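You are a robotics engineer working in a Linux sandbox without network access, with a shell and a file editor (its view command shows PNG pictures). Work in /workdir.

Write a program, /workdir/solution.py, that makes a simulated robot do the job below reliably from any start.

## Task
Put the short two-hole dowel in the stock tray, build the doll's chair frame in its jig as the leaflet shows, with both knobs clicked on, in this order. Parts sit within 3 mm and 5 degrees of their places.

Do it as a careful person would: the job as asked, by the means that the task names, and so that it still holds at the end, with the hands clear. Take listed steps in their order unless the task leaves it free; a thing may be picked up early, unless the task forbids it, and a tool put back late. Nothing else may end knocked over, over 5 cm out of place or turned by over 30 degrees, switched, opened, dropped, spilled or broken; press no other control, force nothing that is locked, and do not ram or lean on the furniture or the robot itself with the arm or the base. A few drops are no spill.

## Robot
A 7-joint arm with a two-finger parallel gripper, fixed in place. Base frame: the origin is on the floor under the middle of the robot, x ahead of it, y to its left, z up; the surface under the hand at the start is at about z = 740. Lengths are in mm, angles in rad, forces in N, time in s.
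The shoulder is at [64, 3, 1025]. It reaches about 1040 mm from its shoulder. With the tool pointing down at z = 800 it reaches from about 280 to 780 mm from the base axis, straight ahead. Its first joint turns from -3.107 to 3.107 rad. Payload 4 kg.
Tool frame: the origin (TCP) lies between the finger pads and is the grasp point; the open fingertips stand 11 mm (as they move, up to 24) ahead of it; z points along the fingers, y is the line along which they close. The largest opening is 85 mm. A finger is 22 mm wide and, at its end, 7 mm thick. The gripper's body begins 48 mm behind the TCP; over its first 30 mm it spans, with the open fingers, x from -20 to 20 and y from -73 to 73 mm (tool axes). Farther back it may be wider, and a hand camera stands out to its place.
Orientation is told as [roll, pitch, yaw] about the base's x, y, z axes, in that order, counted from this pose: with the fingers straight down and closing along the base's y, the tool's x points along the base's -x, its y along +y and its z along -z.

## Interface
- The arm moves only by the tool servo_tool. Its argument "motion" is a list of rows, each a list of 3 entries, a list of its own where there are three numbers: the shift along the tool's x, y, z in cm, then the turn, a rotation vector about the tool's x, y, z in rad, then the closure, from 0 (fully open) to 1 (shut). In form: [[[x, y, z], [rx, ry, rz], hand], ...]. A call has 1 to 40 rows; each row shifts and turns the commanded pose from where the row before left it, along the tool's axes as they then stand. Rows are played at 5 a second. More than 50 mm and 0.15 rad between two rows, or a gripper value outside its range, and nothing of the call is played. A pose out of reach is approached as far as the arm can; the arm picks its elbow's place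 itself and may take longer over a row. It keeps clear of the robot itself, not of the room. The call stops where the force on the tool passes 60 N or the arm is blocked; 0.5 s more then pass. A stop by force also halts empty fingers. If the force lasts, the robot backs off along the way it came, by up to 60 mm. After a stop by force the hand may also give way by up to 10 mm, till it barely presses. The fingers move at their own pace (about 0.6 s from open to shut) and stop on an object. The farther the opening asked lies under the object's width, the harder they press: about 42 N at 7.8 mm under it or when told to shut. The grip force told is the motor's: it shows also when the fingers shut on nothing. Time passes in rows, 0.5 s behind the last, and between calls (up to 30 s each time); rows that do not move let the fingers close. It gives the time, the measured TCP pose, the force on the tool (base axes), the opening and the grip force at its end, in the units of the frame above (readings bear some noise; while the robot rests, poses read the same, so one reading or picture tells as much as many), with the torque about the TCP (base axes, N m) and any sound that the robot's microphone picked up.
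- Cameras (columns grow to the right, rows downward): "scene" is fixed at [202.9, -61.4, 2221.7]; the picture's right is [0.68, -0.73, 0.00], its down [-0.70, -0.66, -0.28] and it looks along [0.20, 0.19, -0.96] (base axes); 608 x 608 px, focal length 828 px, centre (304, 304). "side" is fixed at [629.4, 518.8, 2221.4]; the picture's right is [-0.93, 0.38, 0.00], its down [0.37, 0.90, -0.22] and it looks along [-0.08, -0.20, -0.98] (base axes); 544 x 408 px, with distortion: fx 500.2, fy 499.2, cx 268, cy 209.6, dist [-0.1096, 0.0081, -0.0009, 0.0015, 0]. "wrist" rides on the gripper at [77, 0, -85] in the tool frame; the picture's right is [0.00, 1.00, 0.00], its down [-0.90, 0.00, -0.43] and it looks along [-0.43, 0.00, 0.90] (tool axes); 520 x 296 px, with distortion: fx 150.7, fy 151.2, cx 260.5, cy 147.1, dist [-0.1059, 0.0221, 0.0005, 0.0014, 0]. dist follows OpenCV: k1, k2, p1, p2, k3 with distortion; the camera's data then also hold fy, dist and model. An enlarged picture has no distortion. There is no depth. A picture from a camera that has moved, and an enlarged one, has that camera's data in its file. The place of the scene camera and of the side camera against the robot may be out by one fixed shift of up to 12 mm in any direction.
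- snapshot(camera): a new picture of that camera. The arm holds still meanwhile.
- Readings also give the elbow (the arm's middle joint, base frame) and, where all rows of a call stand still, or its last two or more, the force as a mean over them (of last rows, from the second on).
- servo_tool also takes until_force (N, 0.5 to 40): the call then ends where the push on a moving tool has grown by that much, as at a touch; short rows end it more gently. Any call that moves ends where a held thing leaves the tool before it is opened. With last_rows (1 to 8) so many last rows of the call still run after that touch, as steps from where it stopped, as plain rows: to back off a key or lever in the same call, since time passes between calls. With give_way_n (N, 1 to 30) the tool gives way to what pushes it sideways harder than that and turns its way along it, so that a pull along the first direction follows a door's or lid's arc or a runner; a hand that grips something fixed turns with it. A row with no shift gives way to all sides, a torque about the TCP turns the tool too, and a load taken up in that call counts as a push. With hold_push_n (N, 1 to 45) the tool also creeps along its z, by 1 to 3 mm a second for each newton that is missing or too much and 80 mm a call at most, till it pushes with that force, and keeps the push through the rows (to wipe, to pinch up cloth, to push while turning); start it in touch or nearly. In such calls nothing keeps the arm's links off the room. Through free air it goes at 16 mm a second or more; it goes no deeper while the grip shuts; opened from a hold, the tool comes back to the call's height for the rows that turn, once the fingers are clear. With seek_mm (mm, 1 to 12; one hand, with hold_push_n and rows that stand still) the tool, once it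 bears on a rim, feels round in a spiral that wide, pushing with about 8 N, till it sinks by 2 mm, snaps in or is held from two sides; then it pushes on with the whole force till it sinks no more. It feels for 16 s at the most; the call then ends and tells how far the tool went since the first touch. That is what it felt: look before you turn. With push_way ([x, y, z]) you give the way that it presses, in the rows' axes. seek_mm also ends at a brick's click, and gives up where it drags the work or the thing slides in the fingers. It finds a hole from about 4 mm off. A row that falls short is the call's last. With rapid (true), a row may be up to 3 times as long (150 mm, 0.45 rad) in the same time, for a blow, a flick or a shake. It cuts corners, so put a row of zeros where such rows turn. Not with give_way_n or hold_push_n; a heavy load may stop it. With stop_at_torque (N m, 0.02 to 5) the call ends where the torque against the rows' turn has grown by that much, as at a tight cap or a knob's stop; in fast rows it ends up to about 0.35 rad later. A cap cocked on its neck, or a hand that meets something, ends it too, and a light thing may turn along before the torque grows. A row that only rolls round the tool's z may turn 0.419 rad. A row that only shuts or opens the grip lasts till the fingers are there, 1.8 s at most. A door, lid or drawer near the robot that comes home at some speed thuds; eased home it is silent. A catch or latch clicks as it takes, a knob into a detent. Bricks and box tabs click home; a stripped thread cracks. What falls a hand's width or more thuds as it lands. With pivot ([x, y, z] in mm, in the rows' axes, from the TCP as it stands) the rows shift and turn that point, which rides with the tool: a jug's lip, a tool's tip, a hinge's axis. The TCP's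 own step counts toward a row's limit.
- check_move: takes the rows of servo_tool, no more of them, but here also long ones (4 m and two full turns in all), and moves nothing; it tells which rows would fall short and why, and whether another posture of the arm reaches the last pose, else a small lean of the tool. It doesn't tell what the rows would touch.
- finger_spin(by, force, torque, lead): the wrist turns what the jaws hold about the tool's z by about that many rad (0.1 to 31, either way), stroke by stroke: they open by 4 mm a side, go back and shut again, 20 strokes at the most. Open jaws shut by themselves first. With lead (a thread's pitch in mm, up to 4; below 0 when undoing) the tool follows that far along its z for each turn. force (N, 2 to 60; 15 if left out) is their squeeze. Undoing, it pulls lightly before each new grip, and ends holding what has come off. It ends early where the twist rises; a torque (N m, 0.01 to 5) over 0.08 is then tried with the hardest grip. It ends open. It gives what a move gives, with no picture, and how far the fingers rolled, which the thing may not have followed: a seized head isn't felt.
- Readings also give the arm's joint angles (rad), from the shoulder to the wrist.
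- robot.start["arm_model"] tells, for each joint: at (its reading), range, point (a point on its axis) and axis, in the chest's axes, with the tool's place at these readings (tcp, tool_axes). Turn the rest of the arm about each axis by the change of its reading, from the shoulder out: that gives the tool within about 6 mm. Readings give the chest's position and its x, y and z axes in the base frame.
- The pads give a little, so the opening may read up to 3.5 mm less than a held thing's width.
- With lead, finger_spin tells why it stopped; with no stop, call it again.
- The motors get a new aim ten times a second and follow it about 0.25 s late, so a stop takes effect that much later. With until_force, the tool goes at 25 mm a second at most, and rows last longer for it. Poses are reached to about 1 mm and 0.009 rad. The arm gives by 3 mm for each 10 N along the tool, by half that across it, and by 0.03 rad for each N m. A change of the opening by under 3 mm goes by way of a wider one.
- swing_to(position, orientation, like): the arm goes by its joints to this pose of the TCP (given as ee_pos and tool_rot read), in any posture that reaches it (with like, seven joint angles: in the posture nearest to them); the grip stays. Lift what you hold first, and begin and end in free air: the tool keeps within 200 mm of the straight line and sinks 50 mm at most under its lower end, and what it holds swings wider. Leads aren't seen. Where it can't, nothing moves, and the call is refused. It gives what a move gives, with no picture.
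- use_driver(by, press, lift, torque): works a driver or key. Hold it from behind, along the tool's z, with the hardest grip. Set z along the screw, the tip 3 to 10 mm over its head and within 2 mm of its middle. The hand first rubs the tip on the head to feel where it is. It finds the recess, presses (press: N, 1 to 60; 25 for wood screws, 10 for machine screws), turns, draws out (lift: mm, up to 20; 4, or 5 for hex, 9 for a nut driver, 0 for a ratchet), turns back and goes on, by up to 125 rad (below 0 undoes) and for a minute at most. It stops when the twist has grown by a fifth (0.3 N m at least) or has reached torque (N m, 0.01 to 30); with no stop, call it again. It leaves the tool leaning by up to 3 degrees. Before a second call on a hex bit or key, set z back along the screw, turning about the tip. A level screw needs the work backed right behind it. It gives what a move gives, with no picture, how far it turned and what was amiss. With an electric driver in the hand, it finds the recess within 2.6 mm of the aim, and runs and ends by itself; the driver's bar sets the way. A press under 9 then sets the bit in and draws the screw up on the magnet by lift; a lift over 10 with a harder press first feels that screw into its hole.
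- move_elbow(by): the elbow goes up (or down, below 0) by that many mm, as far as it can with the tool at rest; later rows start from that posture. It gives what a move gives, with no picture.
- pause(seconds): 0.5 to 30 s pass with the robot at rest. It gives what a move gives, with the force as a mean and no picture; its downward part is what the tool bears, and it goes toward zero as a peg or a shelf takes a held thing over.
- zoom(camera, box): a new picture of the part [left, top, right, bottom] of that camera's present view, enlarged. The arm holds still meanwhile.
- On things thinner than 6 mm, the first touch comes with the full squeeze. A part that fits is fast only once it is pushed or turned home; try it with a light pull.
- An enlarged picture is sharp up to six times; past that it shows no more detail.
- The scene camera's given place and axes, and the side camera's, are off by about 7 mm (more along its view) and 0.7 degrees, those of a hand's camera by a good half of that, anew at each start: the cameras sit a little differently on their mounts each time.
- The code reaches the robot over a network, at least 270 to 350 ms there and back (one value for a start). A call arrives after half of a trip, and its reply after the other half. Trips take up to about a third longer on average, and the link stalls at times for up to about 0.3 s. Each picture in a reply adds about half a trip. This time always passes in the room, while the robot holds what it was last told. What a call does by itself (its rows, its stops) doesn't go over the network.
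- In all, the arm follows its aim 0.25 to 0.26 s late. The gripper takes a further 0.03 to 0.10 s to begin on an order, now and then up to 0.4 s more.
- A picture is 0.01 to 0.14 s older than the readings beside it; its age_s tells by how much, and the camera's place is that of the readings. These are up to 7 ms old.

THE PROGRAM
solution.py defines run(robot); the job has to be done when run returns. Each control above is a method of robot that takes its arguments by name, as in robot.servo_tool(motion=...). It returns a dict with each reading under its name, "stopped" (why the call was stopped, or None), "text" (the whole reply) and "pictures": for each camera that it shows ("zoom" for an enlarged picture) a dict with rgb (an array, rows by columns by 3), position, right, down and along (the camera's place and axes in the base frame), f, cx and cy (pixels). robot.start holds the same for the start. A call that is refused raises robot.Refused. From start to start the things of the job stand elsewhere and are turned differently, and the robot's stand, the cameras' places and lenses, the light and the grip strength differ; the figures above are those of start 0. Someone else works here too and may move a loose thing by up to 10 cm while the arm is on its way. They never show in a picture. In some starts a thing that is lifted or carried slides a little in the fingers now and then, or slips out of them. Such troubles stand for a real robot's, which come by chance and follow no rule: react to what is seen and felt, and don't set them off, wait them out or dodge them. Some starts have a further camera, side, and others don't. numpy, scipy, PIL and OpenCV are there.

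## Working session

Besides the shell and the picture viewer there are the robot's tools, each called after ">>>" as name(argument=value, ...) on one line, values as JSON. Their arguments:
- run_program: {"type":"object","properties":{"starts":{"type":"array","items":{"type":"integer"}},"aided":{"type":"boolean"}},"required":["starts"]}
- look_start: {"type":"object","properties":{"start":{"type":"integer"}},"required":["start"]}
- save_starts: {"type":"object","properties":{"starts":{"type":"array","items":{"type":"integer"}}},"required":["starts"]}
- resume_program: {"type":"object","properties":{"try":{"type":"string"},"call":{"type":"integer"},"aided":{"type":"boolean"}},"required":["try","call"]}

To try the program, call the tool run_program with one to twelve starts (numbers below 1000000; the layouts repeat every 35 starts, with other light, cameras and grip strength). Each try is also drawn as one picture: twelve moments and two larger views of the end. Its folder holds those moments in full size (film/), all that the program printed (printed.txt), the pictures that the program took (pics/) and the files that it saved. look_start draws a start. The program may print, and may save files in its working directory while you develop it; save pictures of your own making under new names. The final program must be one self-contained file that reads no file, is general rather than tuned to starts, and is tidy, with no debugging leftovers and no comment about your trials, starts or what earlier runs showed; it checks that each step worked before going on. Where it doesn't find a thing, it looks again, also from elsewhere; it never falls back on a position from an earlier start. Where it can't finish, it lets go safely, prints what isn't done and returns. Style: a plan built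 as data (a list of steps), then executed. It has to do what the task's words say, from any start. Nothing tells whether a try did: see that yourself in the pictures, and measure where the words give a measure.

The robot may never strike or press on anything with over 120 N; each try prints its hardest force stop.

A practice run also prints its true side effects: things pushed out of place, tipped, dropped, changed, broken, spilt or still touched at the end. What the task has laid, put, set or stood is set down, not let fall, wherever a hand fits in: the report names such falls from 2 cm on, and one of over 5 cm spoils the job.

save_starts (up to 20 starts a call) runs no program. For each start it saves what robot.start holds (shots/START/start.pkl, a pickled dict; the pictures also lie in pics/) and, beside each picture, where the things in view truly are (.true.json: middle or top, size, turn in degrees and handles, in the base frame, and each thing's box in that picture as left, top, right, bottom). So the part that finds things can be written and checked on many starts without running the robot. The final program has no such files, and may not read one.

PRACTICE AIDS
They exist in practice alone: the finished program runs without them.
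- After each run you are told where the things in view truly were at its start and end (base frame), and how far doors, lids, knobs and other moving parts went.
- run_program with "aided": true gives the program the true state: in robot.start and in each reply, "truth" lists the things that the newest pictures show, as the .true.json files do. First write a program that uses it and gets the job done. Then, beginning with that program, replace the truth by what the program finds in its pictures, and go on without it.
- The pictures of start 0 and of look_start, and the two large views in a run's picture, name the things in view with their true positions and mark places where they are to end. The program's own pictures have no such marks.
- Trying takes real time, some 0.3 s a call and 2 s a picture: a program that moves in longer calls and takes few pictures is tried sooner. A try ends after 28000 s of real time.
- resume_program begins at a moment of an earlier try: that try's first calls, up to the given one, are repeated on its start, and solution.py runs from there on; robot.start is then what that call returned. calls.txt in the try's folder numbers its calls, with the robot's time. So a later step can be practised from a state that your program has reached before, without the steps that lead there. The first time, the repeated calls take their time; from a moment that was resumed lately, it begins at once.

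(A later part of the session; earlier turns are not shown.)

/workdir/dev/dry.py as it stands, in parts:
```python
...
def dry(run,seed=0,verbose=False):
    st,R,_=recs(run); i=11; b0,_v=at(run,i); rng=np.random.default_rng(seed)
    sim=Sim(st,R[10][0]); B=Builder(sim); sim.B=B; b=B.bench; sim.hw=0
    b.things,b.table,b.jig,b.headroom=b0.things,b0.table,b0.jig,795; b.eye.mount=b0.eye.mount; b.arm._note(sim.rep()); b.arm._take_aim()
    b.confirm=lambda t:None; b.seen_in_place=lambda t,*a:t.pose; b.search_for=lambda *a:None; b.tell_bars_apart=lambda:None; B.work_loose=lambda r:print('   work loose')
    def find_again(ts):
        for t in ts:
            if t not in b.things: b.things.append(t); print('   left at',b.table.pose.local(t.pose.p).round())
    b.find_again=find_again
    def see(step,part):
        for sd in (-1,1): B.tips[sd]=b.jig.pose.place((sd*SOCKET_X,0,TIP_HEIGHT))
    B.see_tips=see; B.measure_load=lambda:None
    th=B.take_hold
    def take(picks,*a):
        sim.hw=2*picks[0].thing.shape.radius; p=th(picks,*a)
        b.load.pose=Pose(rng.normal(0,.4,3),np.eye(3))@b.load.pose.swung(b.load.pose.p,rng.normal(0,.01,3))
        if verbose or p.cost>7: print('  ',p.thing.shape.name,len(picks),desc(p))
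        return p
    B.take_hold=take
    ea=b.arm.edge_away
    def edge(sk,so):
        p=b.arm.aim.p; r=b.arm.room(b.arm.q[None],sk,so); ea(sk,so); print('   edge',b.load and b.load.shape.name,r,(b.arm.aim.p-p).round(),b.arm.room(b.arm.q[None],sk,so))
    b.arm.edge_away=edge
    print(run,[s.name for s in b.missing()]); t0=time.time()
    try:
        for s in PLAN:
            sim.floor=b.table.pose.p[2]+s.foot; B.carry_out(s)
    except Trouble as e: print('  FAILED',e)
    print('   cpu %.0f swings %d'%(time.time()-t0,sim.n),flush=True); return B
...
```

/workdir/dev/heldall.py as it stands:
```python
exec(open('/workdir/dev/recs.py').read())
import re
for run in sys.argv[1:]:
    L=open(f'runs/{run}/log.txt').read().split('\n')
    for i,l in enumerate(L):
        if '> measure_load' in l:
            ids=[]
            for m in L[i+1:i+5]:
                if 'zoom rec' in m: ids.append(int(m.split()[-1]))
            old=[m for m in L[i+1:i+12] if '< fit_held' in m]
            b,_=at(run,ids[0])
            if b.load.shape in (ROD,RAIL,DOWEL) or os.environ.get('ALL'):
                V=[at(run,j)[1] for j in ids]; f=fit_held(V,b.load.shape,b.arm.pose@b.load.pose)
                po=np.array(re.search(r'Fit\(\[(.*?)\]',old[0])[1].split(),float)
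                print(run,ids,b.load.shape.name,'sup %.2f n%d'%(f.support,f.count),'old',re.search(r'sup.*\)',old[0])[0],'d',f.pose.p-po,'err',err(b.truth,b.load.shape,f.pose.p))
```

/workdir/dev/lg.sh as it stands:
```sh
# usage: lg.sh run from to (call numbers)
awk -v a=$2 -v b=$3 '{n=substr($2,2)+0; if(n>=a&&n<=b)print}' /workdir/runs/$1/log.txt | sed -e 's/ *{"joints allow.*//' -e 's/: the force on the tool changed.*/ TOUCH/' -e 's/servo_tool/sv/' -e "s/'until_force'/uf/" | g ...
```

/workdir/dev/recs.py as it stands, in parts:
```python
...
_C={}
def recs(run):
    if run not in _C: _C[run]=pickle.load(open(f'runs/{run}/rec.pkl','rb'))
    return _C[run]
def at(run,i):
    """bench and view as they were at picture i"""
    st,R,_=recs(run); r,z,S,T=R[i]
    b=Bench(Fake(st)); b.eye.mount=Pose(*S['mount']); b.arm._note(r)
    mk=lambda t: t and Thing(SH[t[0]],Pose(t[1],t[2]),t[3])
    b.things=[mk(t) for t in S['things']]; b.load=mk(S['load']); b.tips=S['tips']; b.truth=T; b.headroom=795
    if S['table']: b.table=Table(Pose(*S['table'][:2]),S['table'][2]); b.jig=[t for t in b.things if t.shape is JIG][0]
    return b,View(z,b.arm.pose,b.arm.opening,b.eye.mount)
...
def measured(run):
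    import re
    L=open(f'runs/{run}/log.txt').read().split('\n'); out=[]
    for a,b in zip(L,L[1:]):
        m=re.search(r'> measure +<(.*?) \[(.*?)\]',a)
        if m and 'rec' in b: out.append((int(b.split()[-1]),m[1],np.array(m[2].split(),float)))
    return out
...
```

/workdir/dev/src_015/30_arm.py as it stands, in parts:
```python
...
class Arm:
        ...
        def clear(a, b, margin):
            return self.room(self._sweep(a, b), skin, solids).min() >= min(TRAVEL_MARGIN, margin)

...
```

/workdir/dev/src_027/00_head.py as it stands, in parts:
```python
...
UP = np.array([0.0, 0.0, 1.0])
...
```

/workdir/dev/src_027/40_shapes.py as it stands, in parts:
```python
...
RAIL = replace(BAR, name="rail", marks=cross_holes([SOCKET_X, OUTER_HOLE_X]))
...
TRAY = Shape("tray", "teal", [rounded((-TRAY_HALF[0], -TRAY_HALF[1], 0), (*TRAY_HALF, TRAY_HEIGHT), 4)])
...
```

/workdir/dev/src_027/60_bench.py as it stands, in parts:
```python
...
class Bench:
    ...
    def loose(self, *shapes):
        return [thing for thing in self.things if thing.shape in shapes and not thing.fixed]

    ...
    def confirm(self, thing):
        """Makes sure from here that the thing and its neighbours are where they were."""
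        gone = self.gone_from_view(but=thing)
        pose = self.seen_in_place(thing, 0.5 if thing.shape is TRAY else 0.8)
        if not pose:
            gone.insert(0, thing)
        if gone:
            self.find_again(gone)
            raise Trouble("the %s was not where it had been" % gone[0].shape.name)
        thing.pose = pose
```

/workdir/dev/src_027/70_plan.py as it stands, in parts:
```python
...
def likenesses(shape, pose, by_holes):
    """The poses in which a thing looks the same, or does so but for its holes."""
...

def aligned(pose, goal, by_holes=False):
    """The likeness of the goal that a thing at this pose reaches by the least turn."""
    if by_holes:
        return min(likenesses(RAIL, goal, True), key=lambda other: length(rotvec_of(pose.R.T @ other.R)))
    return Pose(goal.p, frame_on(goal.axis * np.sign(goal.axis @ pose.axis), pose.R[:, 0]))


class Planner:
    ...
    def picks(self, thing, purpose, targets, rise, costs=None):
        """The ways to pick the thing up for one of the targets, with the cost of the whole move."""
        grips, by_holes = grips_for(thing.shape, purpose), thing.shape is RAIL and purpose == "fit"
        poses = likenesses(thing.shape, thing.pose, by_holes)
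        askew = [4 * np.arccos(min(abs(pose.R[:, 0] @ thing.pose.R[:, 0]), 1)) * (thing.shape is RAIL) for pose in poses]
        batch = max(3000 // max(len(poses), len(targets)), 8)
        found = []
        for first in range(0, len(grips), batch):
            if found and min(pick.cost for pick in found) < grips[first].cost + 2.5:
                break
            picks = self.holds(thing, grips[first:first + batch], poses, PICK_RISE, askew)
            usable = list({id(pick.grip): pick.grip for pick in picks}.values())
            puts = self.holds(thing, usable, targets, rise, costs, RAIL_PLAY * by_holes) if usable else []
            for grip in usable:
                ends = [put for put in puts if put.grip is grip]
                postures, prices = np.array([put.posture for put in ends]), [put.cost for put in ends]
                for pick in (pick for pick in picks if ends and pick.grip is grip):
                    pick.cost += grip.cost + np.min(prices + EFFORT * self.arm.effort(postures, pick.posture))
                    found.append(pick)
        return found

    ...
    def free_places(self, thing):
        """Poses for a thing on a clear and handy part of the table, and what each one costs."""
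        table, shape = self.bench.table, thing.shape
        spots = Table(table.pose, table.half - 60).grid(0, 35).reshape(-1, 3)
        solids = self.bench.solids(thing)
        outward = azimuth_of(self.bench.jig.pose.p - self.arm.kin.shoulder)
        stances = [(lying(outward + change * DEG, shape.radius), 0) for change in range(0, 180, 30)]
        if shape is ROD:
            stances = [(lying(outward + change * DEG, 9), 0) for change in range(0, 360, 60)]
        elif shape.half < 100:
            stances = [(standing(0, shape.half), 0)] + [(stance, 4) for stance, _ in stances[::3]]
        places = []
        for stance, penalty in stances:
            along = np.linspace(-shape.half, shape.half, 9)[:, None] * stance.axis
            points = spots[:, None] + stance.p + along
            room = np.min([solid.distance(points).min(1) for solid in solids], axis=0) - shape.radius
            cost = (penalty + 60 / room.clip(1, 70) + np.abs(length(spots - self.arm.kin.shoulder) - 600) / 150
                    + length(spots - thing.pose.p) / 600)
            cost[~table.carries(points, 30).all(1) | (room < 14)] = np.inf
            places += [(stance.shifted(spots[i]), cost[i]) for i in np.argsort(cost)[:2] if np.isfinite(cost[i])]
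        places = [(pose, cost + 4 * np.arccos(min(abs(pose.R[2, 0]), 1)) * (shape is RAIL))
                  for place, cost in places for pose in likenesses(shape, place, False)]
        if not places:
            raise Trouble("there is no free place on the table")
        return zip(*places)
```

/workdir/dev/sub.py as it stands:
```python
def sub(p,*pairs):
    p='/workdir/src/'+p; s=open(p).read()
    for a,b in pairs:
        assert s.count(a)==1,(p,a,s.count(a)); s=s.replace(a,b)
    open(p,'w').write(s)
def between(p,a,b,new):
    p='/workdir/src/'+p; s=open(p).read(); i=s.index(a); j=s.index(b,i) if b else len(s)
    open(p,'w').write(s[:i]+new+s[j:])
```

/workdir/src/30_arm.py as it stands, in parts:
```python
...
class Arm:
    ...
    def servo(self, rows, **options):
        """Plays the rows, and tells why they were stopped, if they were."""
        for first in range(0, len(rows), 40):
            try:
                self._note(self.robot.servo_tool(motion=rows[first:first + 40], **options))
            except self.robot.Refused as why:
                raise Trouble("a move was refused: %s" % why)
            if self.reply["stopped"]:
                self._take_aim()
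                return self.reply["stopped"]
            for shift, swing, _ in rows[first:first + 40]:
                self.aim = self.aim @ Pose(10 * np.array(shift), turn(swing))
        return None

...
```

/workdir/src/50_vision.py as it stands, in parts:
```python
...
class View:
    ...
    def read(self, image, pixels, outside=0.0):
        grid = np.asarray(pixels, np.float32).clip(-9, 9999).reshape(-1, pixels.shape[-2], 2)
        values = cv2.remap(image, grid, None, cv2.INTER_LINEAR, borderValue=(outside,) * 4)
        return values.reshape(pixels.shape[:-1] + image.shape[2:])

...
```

View /tmp/a.png

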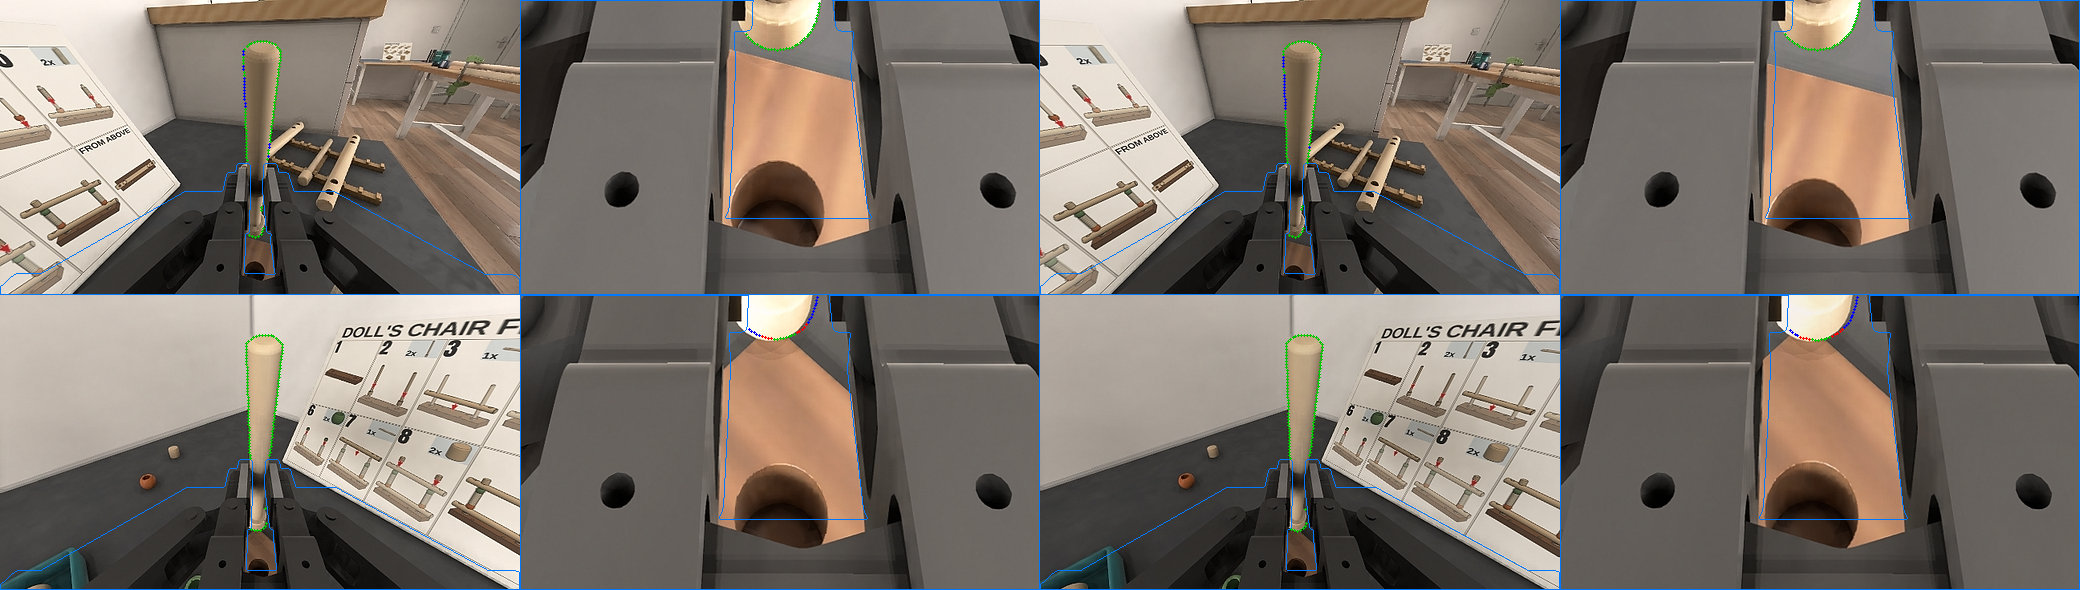

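```bash
cd /workdir && ALL=1 timeout 500 python dev/heldall.py 028_start26 028_start32 028_start34 028_start30 | cut -c1-170 | awk '{print}' | grep -v "d \[ *-\?0\.[0-4]\? *-\?0\.[0-4]\? *-\?0\.[0-4]\? *\]" | head -40; awk 'length>120{print FILENAME": "FNR": "length}' src/*.py; python -m pyflakes solution.py 2>&1 | head
```

```text
028_start26 [16] rail or dowel sup 1.00 n127 old sup 1.00 n127) d [-0.01  0.04  0.03] err [-0.1  0.6  2. ]
028_start26 [21, 22] rod sup 0.97 n227 old sup 0.97 n227) d [-0.02 -0.01 -0.04] err [ 0.7  0.7 -0.4]
028_start26 [28, 29] rod sup 0.94 n243 old sup 0.94 n243) d [-0.04  0.02 -0.04] err [ 0.3 -0.1  1.2]
028_start26 [48, 49, 50] rail sup 0.94 n590 old sup 0.94 n590) d [ 0.02 -0.   -0.01] err [-0.3 -0.6  0.6]
028_start26 [57] orange bead sup 0.89 n207 old sup 0.89 n207) d [ 0.05 -0.01 -0.01] err [-0.2 -0.4 -0.4]
028_start26 [64] orange bead sup 0.96 n205 old sup 0.96 n205) d [-0.03 -0.05  0.04] err [-0.3 -0.5  0.1]
028_start26 [71] sleeve sup 0.99 n175 old sup 0.99 n175) d [-0.01 -0.03  0.04] err [-0.4  0.4 -1.2]
028_start26 [78] sleeve sup 0.88 n180 old sup 0.88 n180) d [ 0.01  0.   -0.04] err [-0.2  0.2 -0.3]
028_start26 [85] green bead sup 0.91 n211 old sup 0.91 n211) d [ 0.02 -0.02 -0.05] err [-0.2 -0.3  0.3]
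028_start26 [92] green bead sup 0.95 n175 old sup 0.95 n175) d [ 0.03 -0.01 -0.02] err [-0.1 -0.9 -0. ]
028_start26 [105, 106, 107] rail sup 0.91 n654 old sup 0.91 n654) d [ 0.01 -0.05 -0.05] err [-0.4  0.2  0.6]
028_start26 [112] knob sup 0.92 n95 old sup 0.92 n95) d [0.   0.03 0.04] err [-0.4  0.3 -1.3]
028_start26 [117] knob sup 1.00 n89 old sup 1.00 n89) d [ 0.04  0.04 -0.01] err [ 0.  -0.4  0.3]
028_start32 [16] rail or dowel sup 1.00 n130 old sup 1.00 n130) d [ 0.05 -0.04 -0.04] err [-0.7 -0.4  2.4]
028_start32 [21, 22] rod sup 0.97 n231 old sup 0.97 n231) d [ 0.02 -0.04  0.  ] err [ 0.4 -0.1 -0.3]
028_start32 [28, 29] rod sup 0.88 n207 old sup 0.88 n207) d [-0.02  0.01 -0.03] err [-0.  -1.  -0.6]
028_start32 [36, 37, 38] rail sup 0.96 n523 old sup 0.96 n523) d [ 0.   -0.01 -0.04] err [ 0.2 -0.7  0.7]
028_start32 [45] orange bead sup 1.00 n197 old sup 1.00 n197) d [0.05 0.01 0.03] err [-0.4 -0.3  0.6]
028_start32 [52] orange bead sup 1.00 n117 old sup 1.00 n117) d [ 0.03 -0.01 -0.03] err [-0.1  0.6 -0.2]
028_start32 [59] sleeve sup 0.90 n177 old sup 0.90 n177) d [-0.01  0.05 -0.04] err [-0.3  0.2 -0.7]
028_start32 [66] sleeve sup 0.94 n170 old sup 0.94 n170) d [-0.05 -0.02  0.02] err [ 0.1 -0.5 -1. ]
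028_start32 [73] green bead sup 0.79 n218 old sup 0.79 n218) d [-0.04 -0.   -0.05] err [-0.4 -0.4  0.2]
028_start32 [87] green bead sup 0.88 n212 old sup 0.88 n212) d [ 0.04 -0.03 -0.05] err [-0.4  0.3  0.5]
028_start32 [100, 101, 102] rail sup 0.96 n563 old sup 0.96 n563) d [ 0.02 -0.03  0.01] err [-0.1  0.3 -0.3]
028_start32 [107] knob sup 0.93 n96 old sup 0.93 n96) d [-0.04 -0.02  0.04] err [-0.4  0.5 -0.2]
028_start32 [112] knob sup 0.87 n90 old sup 0.87 n90) d [-0.02  0.01 -0.01] err [-0.   0.4 -0.2]
028_start34 [16] rail or dowel sup 1.00 n144 old sup 1.00 n144) d [-0.04  0.02  0.02] err [ 0.1 -0.6  1.6]
028_start34 [21, 22] rod sup 0.81 n263 old sup 0.81 n263) d [0.05 0.02 0.02] err [ 0.4  0.3 -0.4]
028_start34 [28, 29] rod sup 1.00 n257 old sup 1.00 n256) d [ 0.06 -0.1  -0.01] err [ 0.3 -1.9 -0.2]
028_start34 [30, 31] rod sup 1.00 n286 old sup 1.00 n286) d [-0.04  0.03 -0.03] err [ 0.8 -1.1 -0.2]
028_start34 [38, 39, 40] rail sup 0.97 n642 old sup 0.97 n642) d [ 0.02 -0.05  0.04] err [ 0.3 -0.   0.6]
028_start34 [47] orange bead sup 0.90 n206 old sup 0.90 n206) d [ 0.04 -0.01 -0.02] err [ 0.4 -0.1  0.2]
028_start34 [54] orange bead sup 0.91 n211 old sup 0.91 n211) d [-0.04 -0.04  0.02] err [ 0.1 -0.2  0.5]
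028_start34 [61] sleeve sup 0.93 n183 old sup 0.93 n183) d [-0.04 -0.02 -0.01] err [-0.3 -0.4 -0.1]
028_start34 [68] sleeve sup 0.98 n190 old sup 0.98 n190) d [-0.02  0.04  0.03] err [ 0.3  0.4 -1.5]
028_start34 [75] green bead sup 0.94 n222 old sup 0.94 n222) d [0.01 0.04 0.01] err [-0.1 -0.1 -0.4]
028_start34 [82] green bead sup 0.96 n223 old sup 0.96 n223) d [ 0.03 -0.04  0.02] err [ 0.1 -0.1 -0.2]
028_start34 [89, 90, 91] rail sup 0.97 n548 old sup 0.97 n548) d [-0.   -0.01  0.  ] err [0.2 0.5 0.1]
028_start34 [96] knob sup 0.99 n100 old sup 0.99 n100) d [0.03 0.   0.01] err [ 0.  -0.1 -0.5]
028_start34 [101] knob sup 0.95 n96 old sup 0.95 n96) d [0.04 0.03 0.05] err [-0.4  0.2 -0.8]
src/70_plan.py: 137: 121
python3.13: No module named pyflakes
```

View /workdir/start0/pics/000_scene.png

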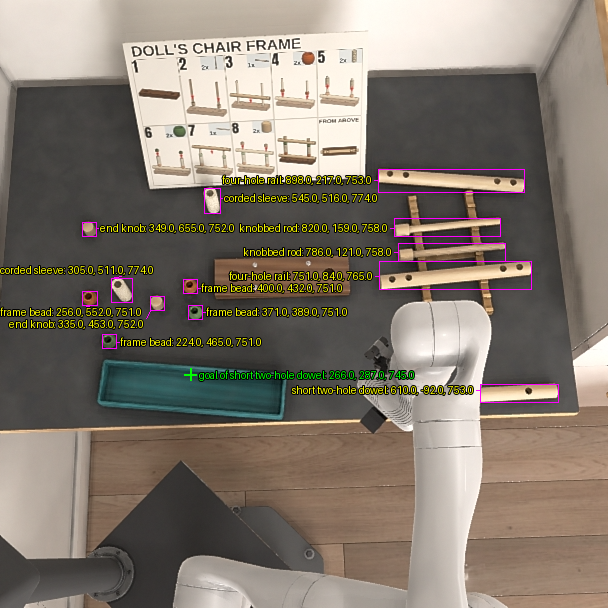

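```bash
cd /workdir && cat > /tmp/t5.py <<'E'
exec(open('/workdir/dev/recs.py').read())
import glob,re
for d in sorted(glob.glob('runs/02[678]_*')):
    run=d[5:]; st,R,S=recs(run)
    M=[m for m in measured(run) if m[1]=='tray']
    if not M: continue
    i=M[0][0]; b,v=at(run,i); t0=b.loose(TRAY)[0]; b1,_=at(run,i+1); t1=b1.loose(TRAY)[0]
    T=[t for r in R[:i+12] for t in (r[3] or []) if 'tray inside' in t['name']]
    D=[t for r in R[i+2:i+4] for t in (r[3] or []) if 'two' in t['name']]
    c=np.array(T[-1].get('centre',T[-1].get('top'))); sg=np.sign(t0.pose.R[:,1]@(c-b.arm.kin.shoulder)); A=t0.pose.R*sg
    print(run,'survey',((t0.pose.p-c)@A)[:2].round(1),'confirm',((t1.pose.p-c)@A)[:2].round(1),'cam',((v.camera.p-c)@A).round(),'dowel',D and ((D[0]['centre']-c)@A)[:2].round(1))
    _C.clear()
E
python /tmp/t5.py
```

```text
026_start10 survey [ 1.2 -0.2] confirm [ 0.3 -0.3] cam [ 104.    3. -194.] dowel [ 0. -0.]
026_start11 survey [0.2 0.7] confirm [1.3 0.7] cam [  75.    0. -185.] dowel [1.4 0.2]
026_start12 survey [-0.2 -0.1] confirm [1.  0.5] cam [  80.   -2. -193.] dowel [-0.7  0.7]
026_start13 survey [ 0.1 -0.6] confirm [ 1.3 -0.4] cam [ 114.    1. -187.] dowel [ 2.7 -4.2]
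026_start14 survey [ 0.5 -0.2] confirm [0.5 0.1] cam [ 132.   -2. -172.] dowel [ 2. -0.]
026_start15 survey [ 0.2 -0. ] confirm [0.3 1.3] cam [  79.    1. -193.] dowel [-0.3  2.2]
026_start17 survey [ 1.  -0.3] confirm [1.7 0.5] cam [  76.   -3. -186.] dowel [2.1 0.7]
026_start18 survey [ 1.6 -0.8] confirm [ 1.6 -1.2] cam [ 113.   -2. -155.] dowel [ 2. -2.]
026_start19 survey [ 0.2 -0.8] confirm [ 1.4 -0.1] cam [  80.   -1. -192.] dowel [1. 1.]
026_start4 survey [ 0.  -0.9] confirm [0.8 0.2] cam [  75.   -2. -197.] dowel [1.4 0.2]
026_start7 survey [ 0.3 -1. ] confirm [-0.1  0.7] cam [  74.   -3. -191.] dowel [ 0.7 -0.7]
026_start9 survey [ 0.2 -0.5] confirm [0.9 0.2] cam [  71.   -1. -192.] dowel [ 1.4 -6.2]
027_start18 survey [-0.2 -0.4] confirm [-0.2 -0.4] cam [ 111.   -1. -157.] dowel [ 1. -1.]
027_start19 survey [-0.1 -0.9] confirm [ 1.8 -0.2] cam [  80.   -2. -192.] dowel [ 1. -0.]
028_start21 survey [0.8 0.3] confirm [0.7 0.4] cam [ 110.   -0. -198.] dowel [0.7 0.7]
028_start22 survey [ 0.4 -1.2] confirm [0.3 0.7] cam [  77.   -3. -193.] dowel [0.7 0.7]
028_start23 survey [0.1 0.5] confirm [-0.1  0. ] cam [ -44.    0. -217.] dowel [ 0. -0.]
028_start24 survey [ 0.6 -0.9] confirm [ 1.9 -0.2] cam [  77.   -3. -193.] dowel [ 2.1 -0.9]
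028_start25 survey [ 0.6 -0.7] confirm [0.4 0.8] cam [  53.   -1. -194.] dowel [1.4 1.4]
028_start26 survey [ 0.4 -0.6] confirm [1.4 0.1] cam [  88.   -2. -195.] dowel [2.8 1.4]
028_start27 survey [ 1. -0.] confirm [2.4 0.1] cam [  87.    5. -198.] dowel [2.1 0.9]
028_start28 survey [-0.  -0.5] confirm [ 1.9 -0.3] cam [  76.   -2. -193.] dowel [ 2.8 -0.3]
028_start30 survey [-0.4 -0.1] confirm [-0.1  0.6] cam [  98.    3. -192.] dowel [0.  1.4]
028_start31 survey [ 0.  -0.5] confirm [1.2 0.1] cam [  79.   -3. -194.] dowel [ 2. -1.]
028_start32 survey [ 0.3 -0.4] confirm [ 2.3 -0.1] cam [  74.   -4. -194.] dowel [2.8 0.4]
028_start34 survey [-0.1  0.9] confirm [1.1 0.2] cam [  78.   -1. -187.] dowel [0.8 0.6]
```

```bash
cd /workdir && for r in 026_start9 026_start13; do awk '/> fit_in  put the two/,/> inspect/' runs/$r/log.txt | tr -s ' ' | sed -e 's/: the force on the tool changed.*/ TOUCH/' -e 's/servo_tool/sv/' | grep "sv\|travel Hold\|< fit_held\|< measure\|< enter" | cut -c1-170; grep "< measure Fit" runs/$r/log.txt | sed -n 4,5p; echo; done
```

```text
 210.4 #83 < travel Hold(lean 90 roll -0 p[ 0.2 0. 13.7] tilt 0 yroll -0 cost 2.3 q[ 0.8 0.5 0. 1.8 -0. 0.8 -1.7]) 
 211.8 #84 . sv 3 [349.4 319.3 851.4] F [-0.3 -0.1 -0.7] w 25.7 31.6 
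 211.8 #86 < measure Fit([350.8 319.4 740.1] ax[ -0. -0. 100.] sup 0.99 n135) 
 214.8 #87 . sv 5 [350.1 320.1 814.4] F [-0.3 0.3 -1. ] w 25.7 31.7 
 214.8 #88 < fit_held Fit([350.3 320. 800.8] ax[ 62.2 -78.3 0.3] sup 0.94 n130) 
 216.9 #89 . sv 4 [351. 320.5 801.4] F [ 0.1 0.1 -0.9] w 25.3 31.5 
 220.1 #90 . sv 12 {'until_force': 7} [350.4 319.2 783.4] F [ 0.2 0.5 -0.6] w 25.3 31.0 
 221.9 #91 . sv 5 [350.5 319.4 783.6] F [-0.3 0.2 -0.8] w 25.3 31.4 
 221.9 #91 < enter True 
 223.1 #92 . sv 2 {'until_force': 5} [351.1 318.6 776.3] F [ 0.1 0.1 -1.4] w 25.3 31.9 
 225.4 #93 . sv 14 {'until_force': 5} [350.9 319.9 771.4] F [-0.3 -0.6 0.6] w 25.3 31.2 stopped in row 8 TOUCH
 226.8 #94 . sv 2 [351.1 318.9 771.5] F [0. 0.1 0. ] w 31.9 0.1 
 229.2 #95 . sv 8 [352.5 318.2 851.6] F [-0.2 -0. 0.2] w 31.9 0.0 
 344.7 #131 < travel Hold(lean 90 roll -0 p[-0.1 0. 19.4] tilt 0 yroll -0 cost 2.2 q[ 0.8 0.5 0. 1.8 -0. 0.8 -1.7]) 
 346.1 #132 . sv 3 [349.9 319.7 857. ] F [ 0.1 -0.1 -0.5] w 25.1 27.5 
 346.1 #134 < measure Fit([350.7 319.5 740.1] ax[ 0. -0. 100.] sup 0.99 n136) 
 349.1 #135 . sv 5 [350. 319.9 819.2] F [ 0.1 0.1 -1.1] w 25.1 27.3 
 349.1 #136 < fit_held Fit([349.9 320. 799.8] ax[ 62.4 -78.1 -0.2] sup 1.00 n136) 
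 351.2 #137 . sv 4 [351.3 319. 807.1] F [-0.1 0.2 -0.4] w 25.1 27.2 
 354.4 #138 . sv 12 {'until_force': 7} [351.6 318.3 790.4] F [ 0.6 -0.7 -0.2] w 25.1 26.8 
 356.2 #139 . sv 5 [351.6 318.4 790.7] F [ 0. -0.3 -0.9] w 25.1 27.4 
 356.2 #139 < enter True 
 357.4 #140 . sv 2 {'until_force': 5} [351.7 318.8 783.1] F [ 0.2 0.1 -0.3] w 25.1 27.2 
 359.6 #141 . sv 14 {'until_force': 5} [352.1 319.6 779. ] F [-0.1 -0.7 0.8] w 25.1 27.3 stopped in row 7 TOUCH
 361.0 #142 . sv 2 [351.1 319.5 779.1] F [ 0.2 -0.2 0.2] w 31.4 0.0 
 363.4 #143 . sv 8 [351.1 320. 859.2] F [-0.6 -0.2 0.4] w 31.4 0.0 
 243.9 #98         < measure Fit([347.5 315.9 757.6] ax[-62.1  78.4  -0. ] sup 0.54 n240) 
 250.0 #101        < measure Fit([350.  318.4 757.6] ax[-62.1  78.3  -0. ] sup 0.34 n217) 

 143.7 #47 < travel Hold(lean 82 roll -0 p[-22.2 0. 21. ] tilt 8 yroll -0 cost 3.8 q[-0.8 0.3 -0.5 2.3 0.1 0.6 -1.2]) 
 145.2 #48 . sv 3 [324.4 -62.2 855.1] F [ 0. 0. -0.7] w 25.7 31.8 
 145.2 #50 < measure Fit([322.7 -38.4 739.8] ax[ -0. 0. 100.] sup 0.99 n144) 
 148.2 #51 . sv 5 [324.4 -63. 818. ] F [ 0.1 -0.1 -1.1] w 25.7 30.8 
 148.2 #52 < fit_held Fit([322.2 -38.3 800.2] ax[ 8.1 -99.7 0.6] sup 1.00 n140) 
 150.3 #53 . sv 4 [325.4 -63. 804.8] F [-0.2 0.1 -0.9] w 25.7 31.6 
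 153.6 #54 . sv 12 {'until_force': 7} [325.2 -63.3 788.1] F [ 0.3 0.6 -1.1] w 25.7 31.7 
 155.4 #55 . sv 5 [325.2 -63.3 788. ] F [-0.1 -0.1 -0.9] w 25.7 31.9 
 155.4 #55 < enter True 
 156.6 #56 . sv 2 {'until_force': 5} [325.5 -63.4 780.7] F [ 0.2 -0.1 -0.8] w 25.7 31.6 
 159.0 #57 . sv 14 {'until_force': 5} [325.5 -64.3 775.1] F [-0.1 0.4 1.6] w 25.7 31.0 stopped in row 8 TOUCH
 160.4 #58 . sv 2 [325.3 -64.2 775.1] F [-0.2 0.1 -0. ] w 32.5 0.2 
 162.9 #59 . sv 8 [324.8 -63.8 855.4] F [-0.2 0.2 0.4] w 32.5 0.0 
 169.9 #62         < measure Fit([319.9 -40.4 757.4] ax[-8.6 99.6  0. ] sup 1.00 n240) 
 191.6 #67               < measure Fit([ 487.5 -401.3  757.7] ax[  -0.1 -100.     0. ] sup 0.99 n162) 
```

```bash
cd /workdir && cat > /tmp/e.py <<'E'
exec(open('/workdir/dev/sub.py').read())
sub('70_plan.py',("""        askew = [4 * np.arccos(min(abs(pose.R[:, 0] @ thing.pose.R[:, 0]), 1)) * (thing.shape is RAIL) for pose in poses]
""","""        askew = [roll_cost(thing.shape, pose, thing.pose.R[:, 0]) for pose in poses]
"""),
("""        places = [(pose, cost + 4 * np.arccos(min(abs(pose.R[2, 0]), 1)) * (shape is RAIL))
                  for place, cost in places for pose in likenesses(shape, place, False)]
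""","""        places = [(pose, cost + roll_cost(shape, pose, UP))
                  for place, cost in places for pose in likenesses(shape, place, False)]
"""),
("""def aligned(pose, goal, by_holes=False):""","""def roll_cost(shape, pose, wanted):
    \"\"\"What it costs that a rail's holes do not point the wanted way.\"\"\"
    return 4 * np.arccos(min(abs(pose.R[:, 0] @ wanted), 1)) if shape is RAIL else 0


def aligned(pose, goal, by_holes=False):"""))
sub('60_bench.py',("""        thing.pose = pose
""","""        if thing.shape is not TRAY:  # the load hides too much of the tray to measure it better than before
            thing.pose = pose
"""))
E
python /tmp/e.py; sh dev/build.sh; awk 'length>120{print FILENAME": "FNR": "length}' src/*.py; timeout 400 python dev/dry.py 028_start27; rm -rf dev/src_029; cp -r src dev/src_029
```

```text
2064 solution.py
028_start27 []Traceback (most recent call last):
  File "/workdir/dev/dry.py", line 61, in <module>
    for run in sys.argv[1:]: dry(run,int(os.environ.get('SEED',0)),os.environ.get('V'))
                             ~~~^^^^^^^^^^^^^^^^^^^^^^^^^^^^^^^^^^^^^^^^^^^^^^^^^^^^^^^
  File "/workdir/dev/dry.py", line 56, in dry
    sim.floor=b.table.pose.p[2]+s.foot; B.carry_out(s)
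                                        ~~~~~~~~~~~^^^
  File "/workdir/src/80_job.py", line 357, in carry_out
    return self.attempt(step)
           ~~~~~~~~~~~~^^^^^^
  File "/workdir/src/80_job.py", line 367, in attempt
    self.fetch(step)
    ~~~~~~~~~~^^^^^^
  File "/workdir/src/80_job.py", line 105, in fetch
    return self.pick_up(picks, step.shape is RAIL)
           ~~~~~~~~~~~~^^^^^^^^^^^^^^^^^^^^^^^^^^^
  File "/workdir/src/80_job.py", line 127, in pick_up
    pick = self.take_hold(picks, by_holes)
  File "/workdir/dev/dry.py", line 44, in take
    sim.hw=2*picks[0].thing.shape.radius; p=th(picks,*a)
                                            ~~^^^^^^^^^^
  File "/workdir/src/80_job.py", line 154, in take_hold
    if length(arm.pose.p - tool.p) > 2.6 or bench.seen_to_be_gone(thing):
                                            ~~~~~~~~~~~~~~~~~~~~~^^^^^^^
  File "/workdir/src/60_bench.py", line 289, in seen_to_be_gone
    seen = self.measure(thing)
  File "/workdir/src/60_bench.py", line 275, in measure
    view = self.eye.close_up(thing.pose.place(np.vstack(thing.shape.hulls)), 12 + play)
  File "/workdir/src/60_bench.py", line 37, in close_up
    return self.shoot(np.clip([*(middle - half), *(middle + half)], 0, 1))
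           ~~~~~~~~~~^^^^^^^^^^^^^^^^^^^^^^^^^^^^^^^^^^^^^^^^^^^^^^^^^^^^^
  File "/workdir/src/60_bench.py", line 22, in shoot
    picture = self.robot.zoom(camera="wrist", box=(np.tile(self.size, 2) * box).tolist())["pictures"]["zoom"]
              ^^^^^^^^^^^^^^^
AttributeError: 'Sim' object has no attribute 'zoom'
```

```bash
cd /workdir && sed -i 's/b.confirm=lambda t:None;/b.confirm=lambda t:None; b.seen_to_be_gone=lambda t:False;/' dev/dry.py && timeout 400 python dev/dry.py 028_start27
```

```text
028_start27 []
   rail 226 lean 60 roll 0 p[ 0.  0. 23.] tilt 32 yroll 12 cost 7.6
   left at [-320. -178.   12.]
thread the upper rail on by its inner holes: the rail had to be moved first
   cpu 188 swings 70
```

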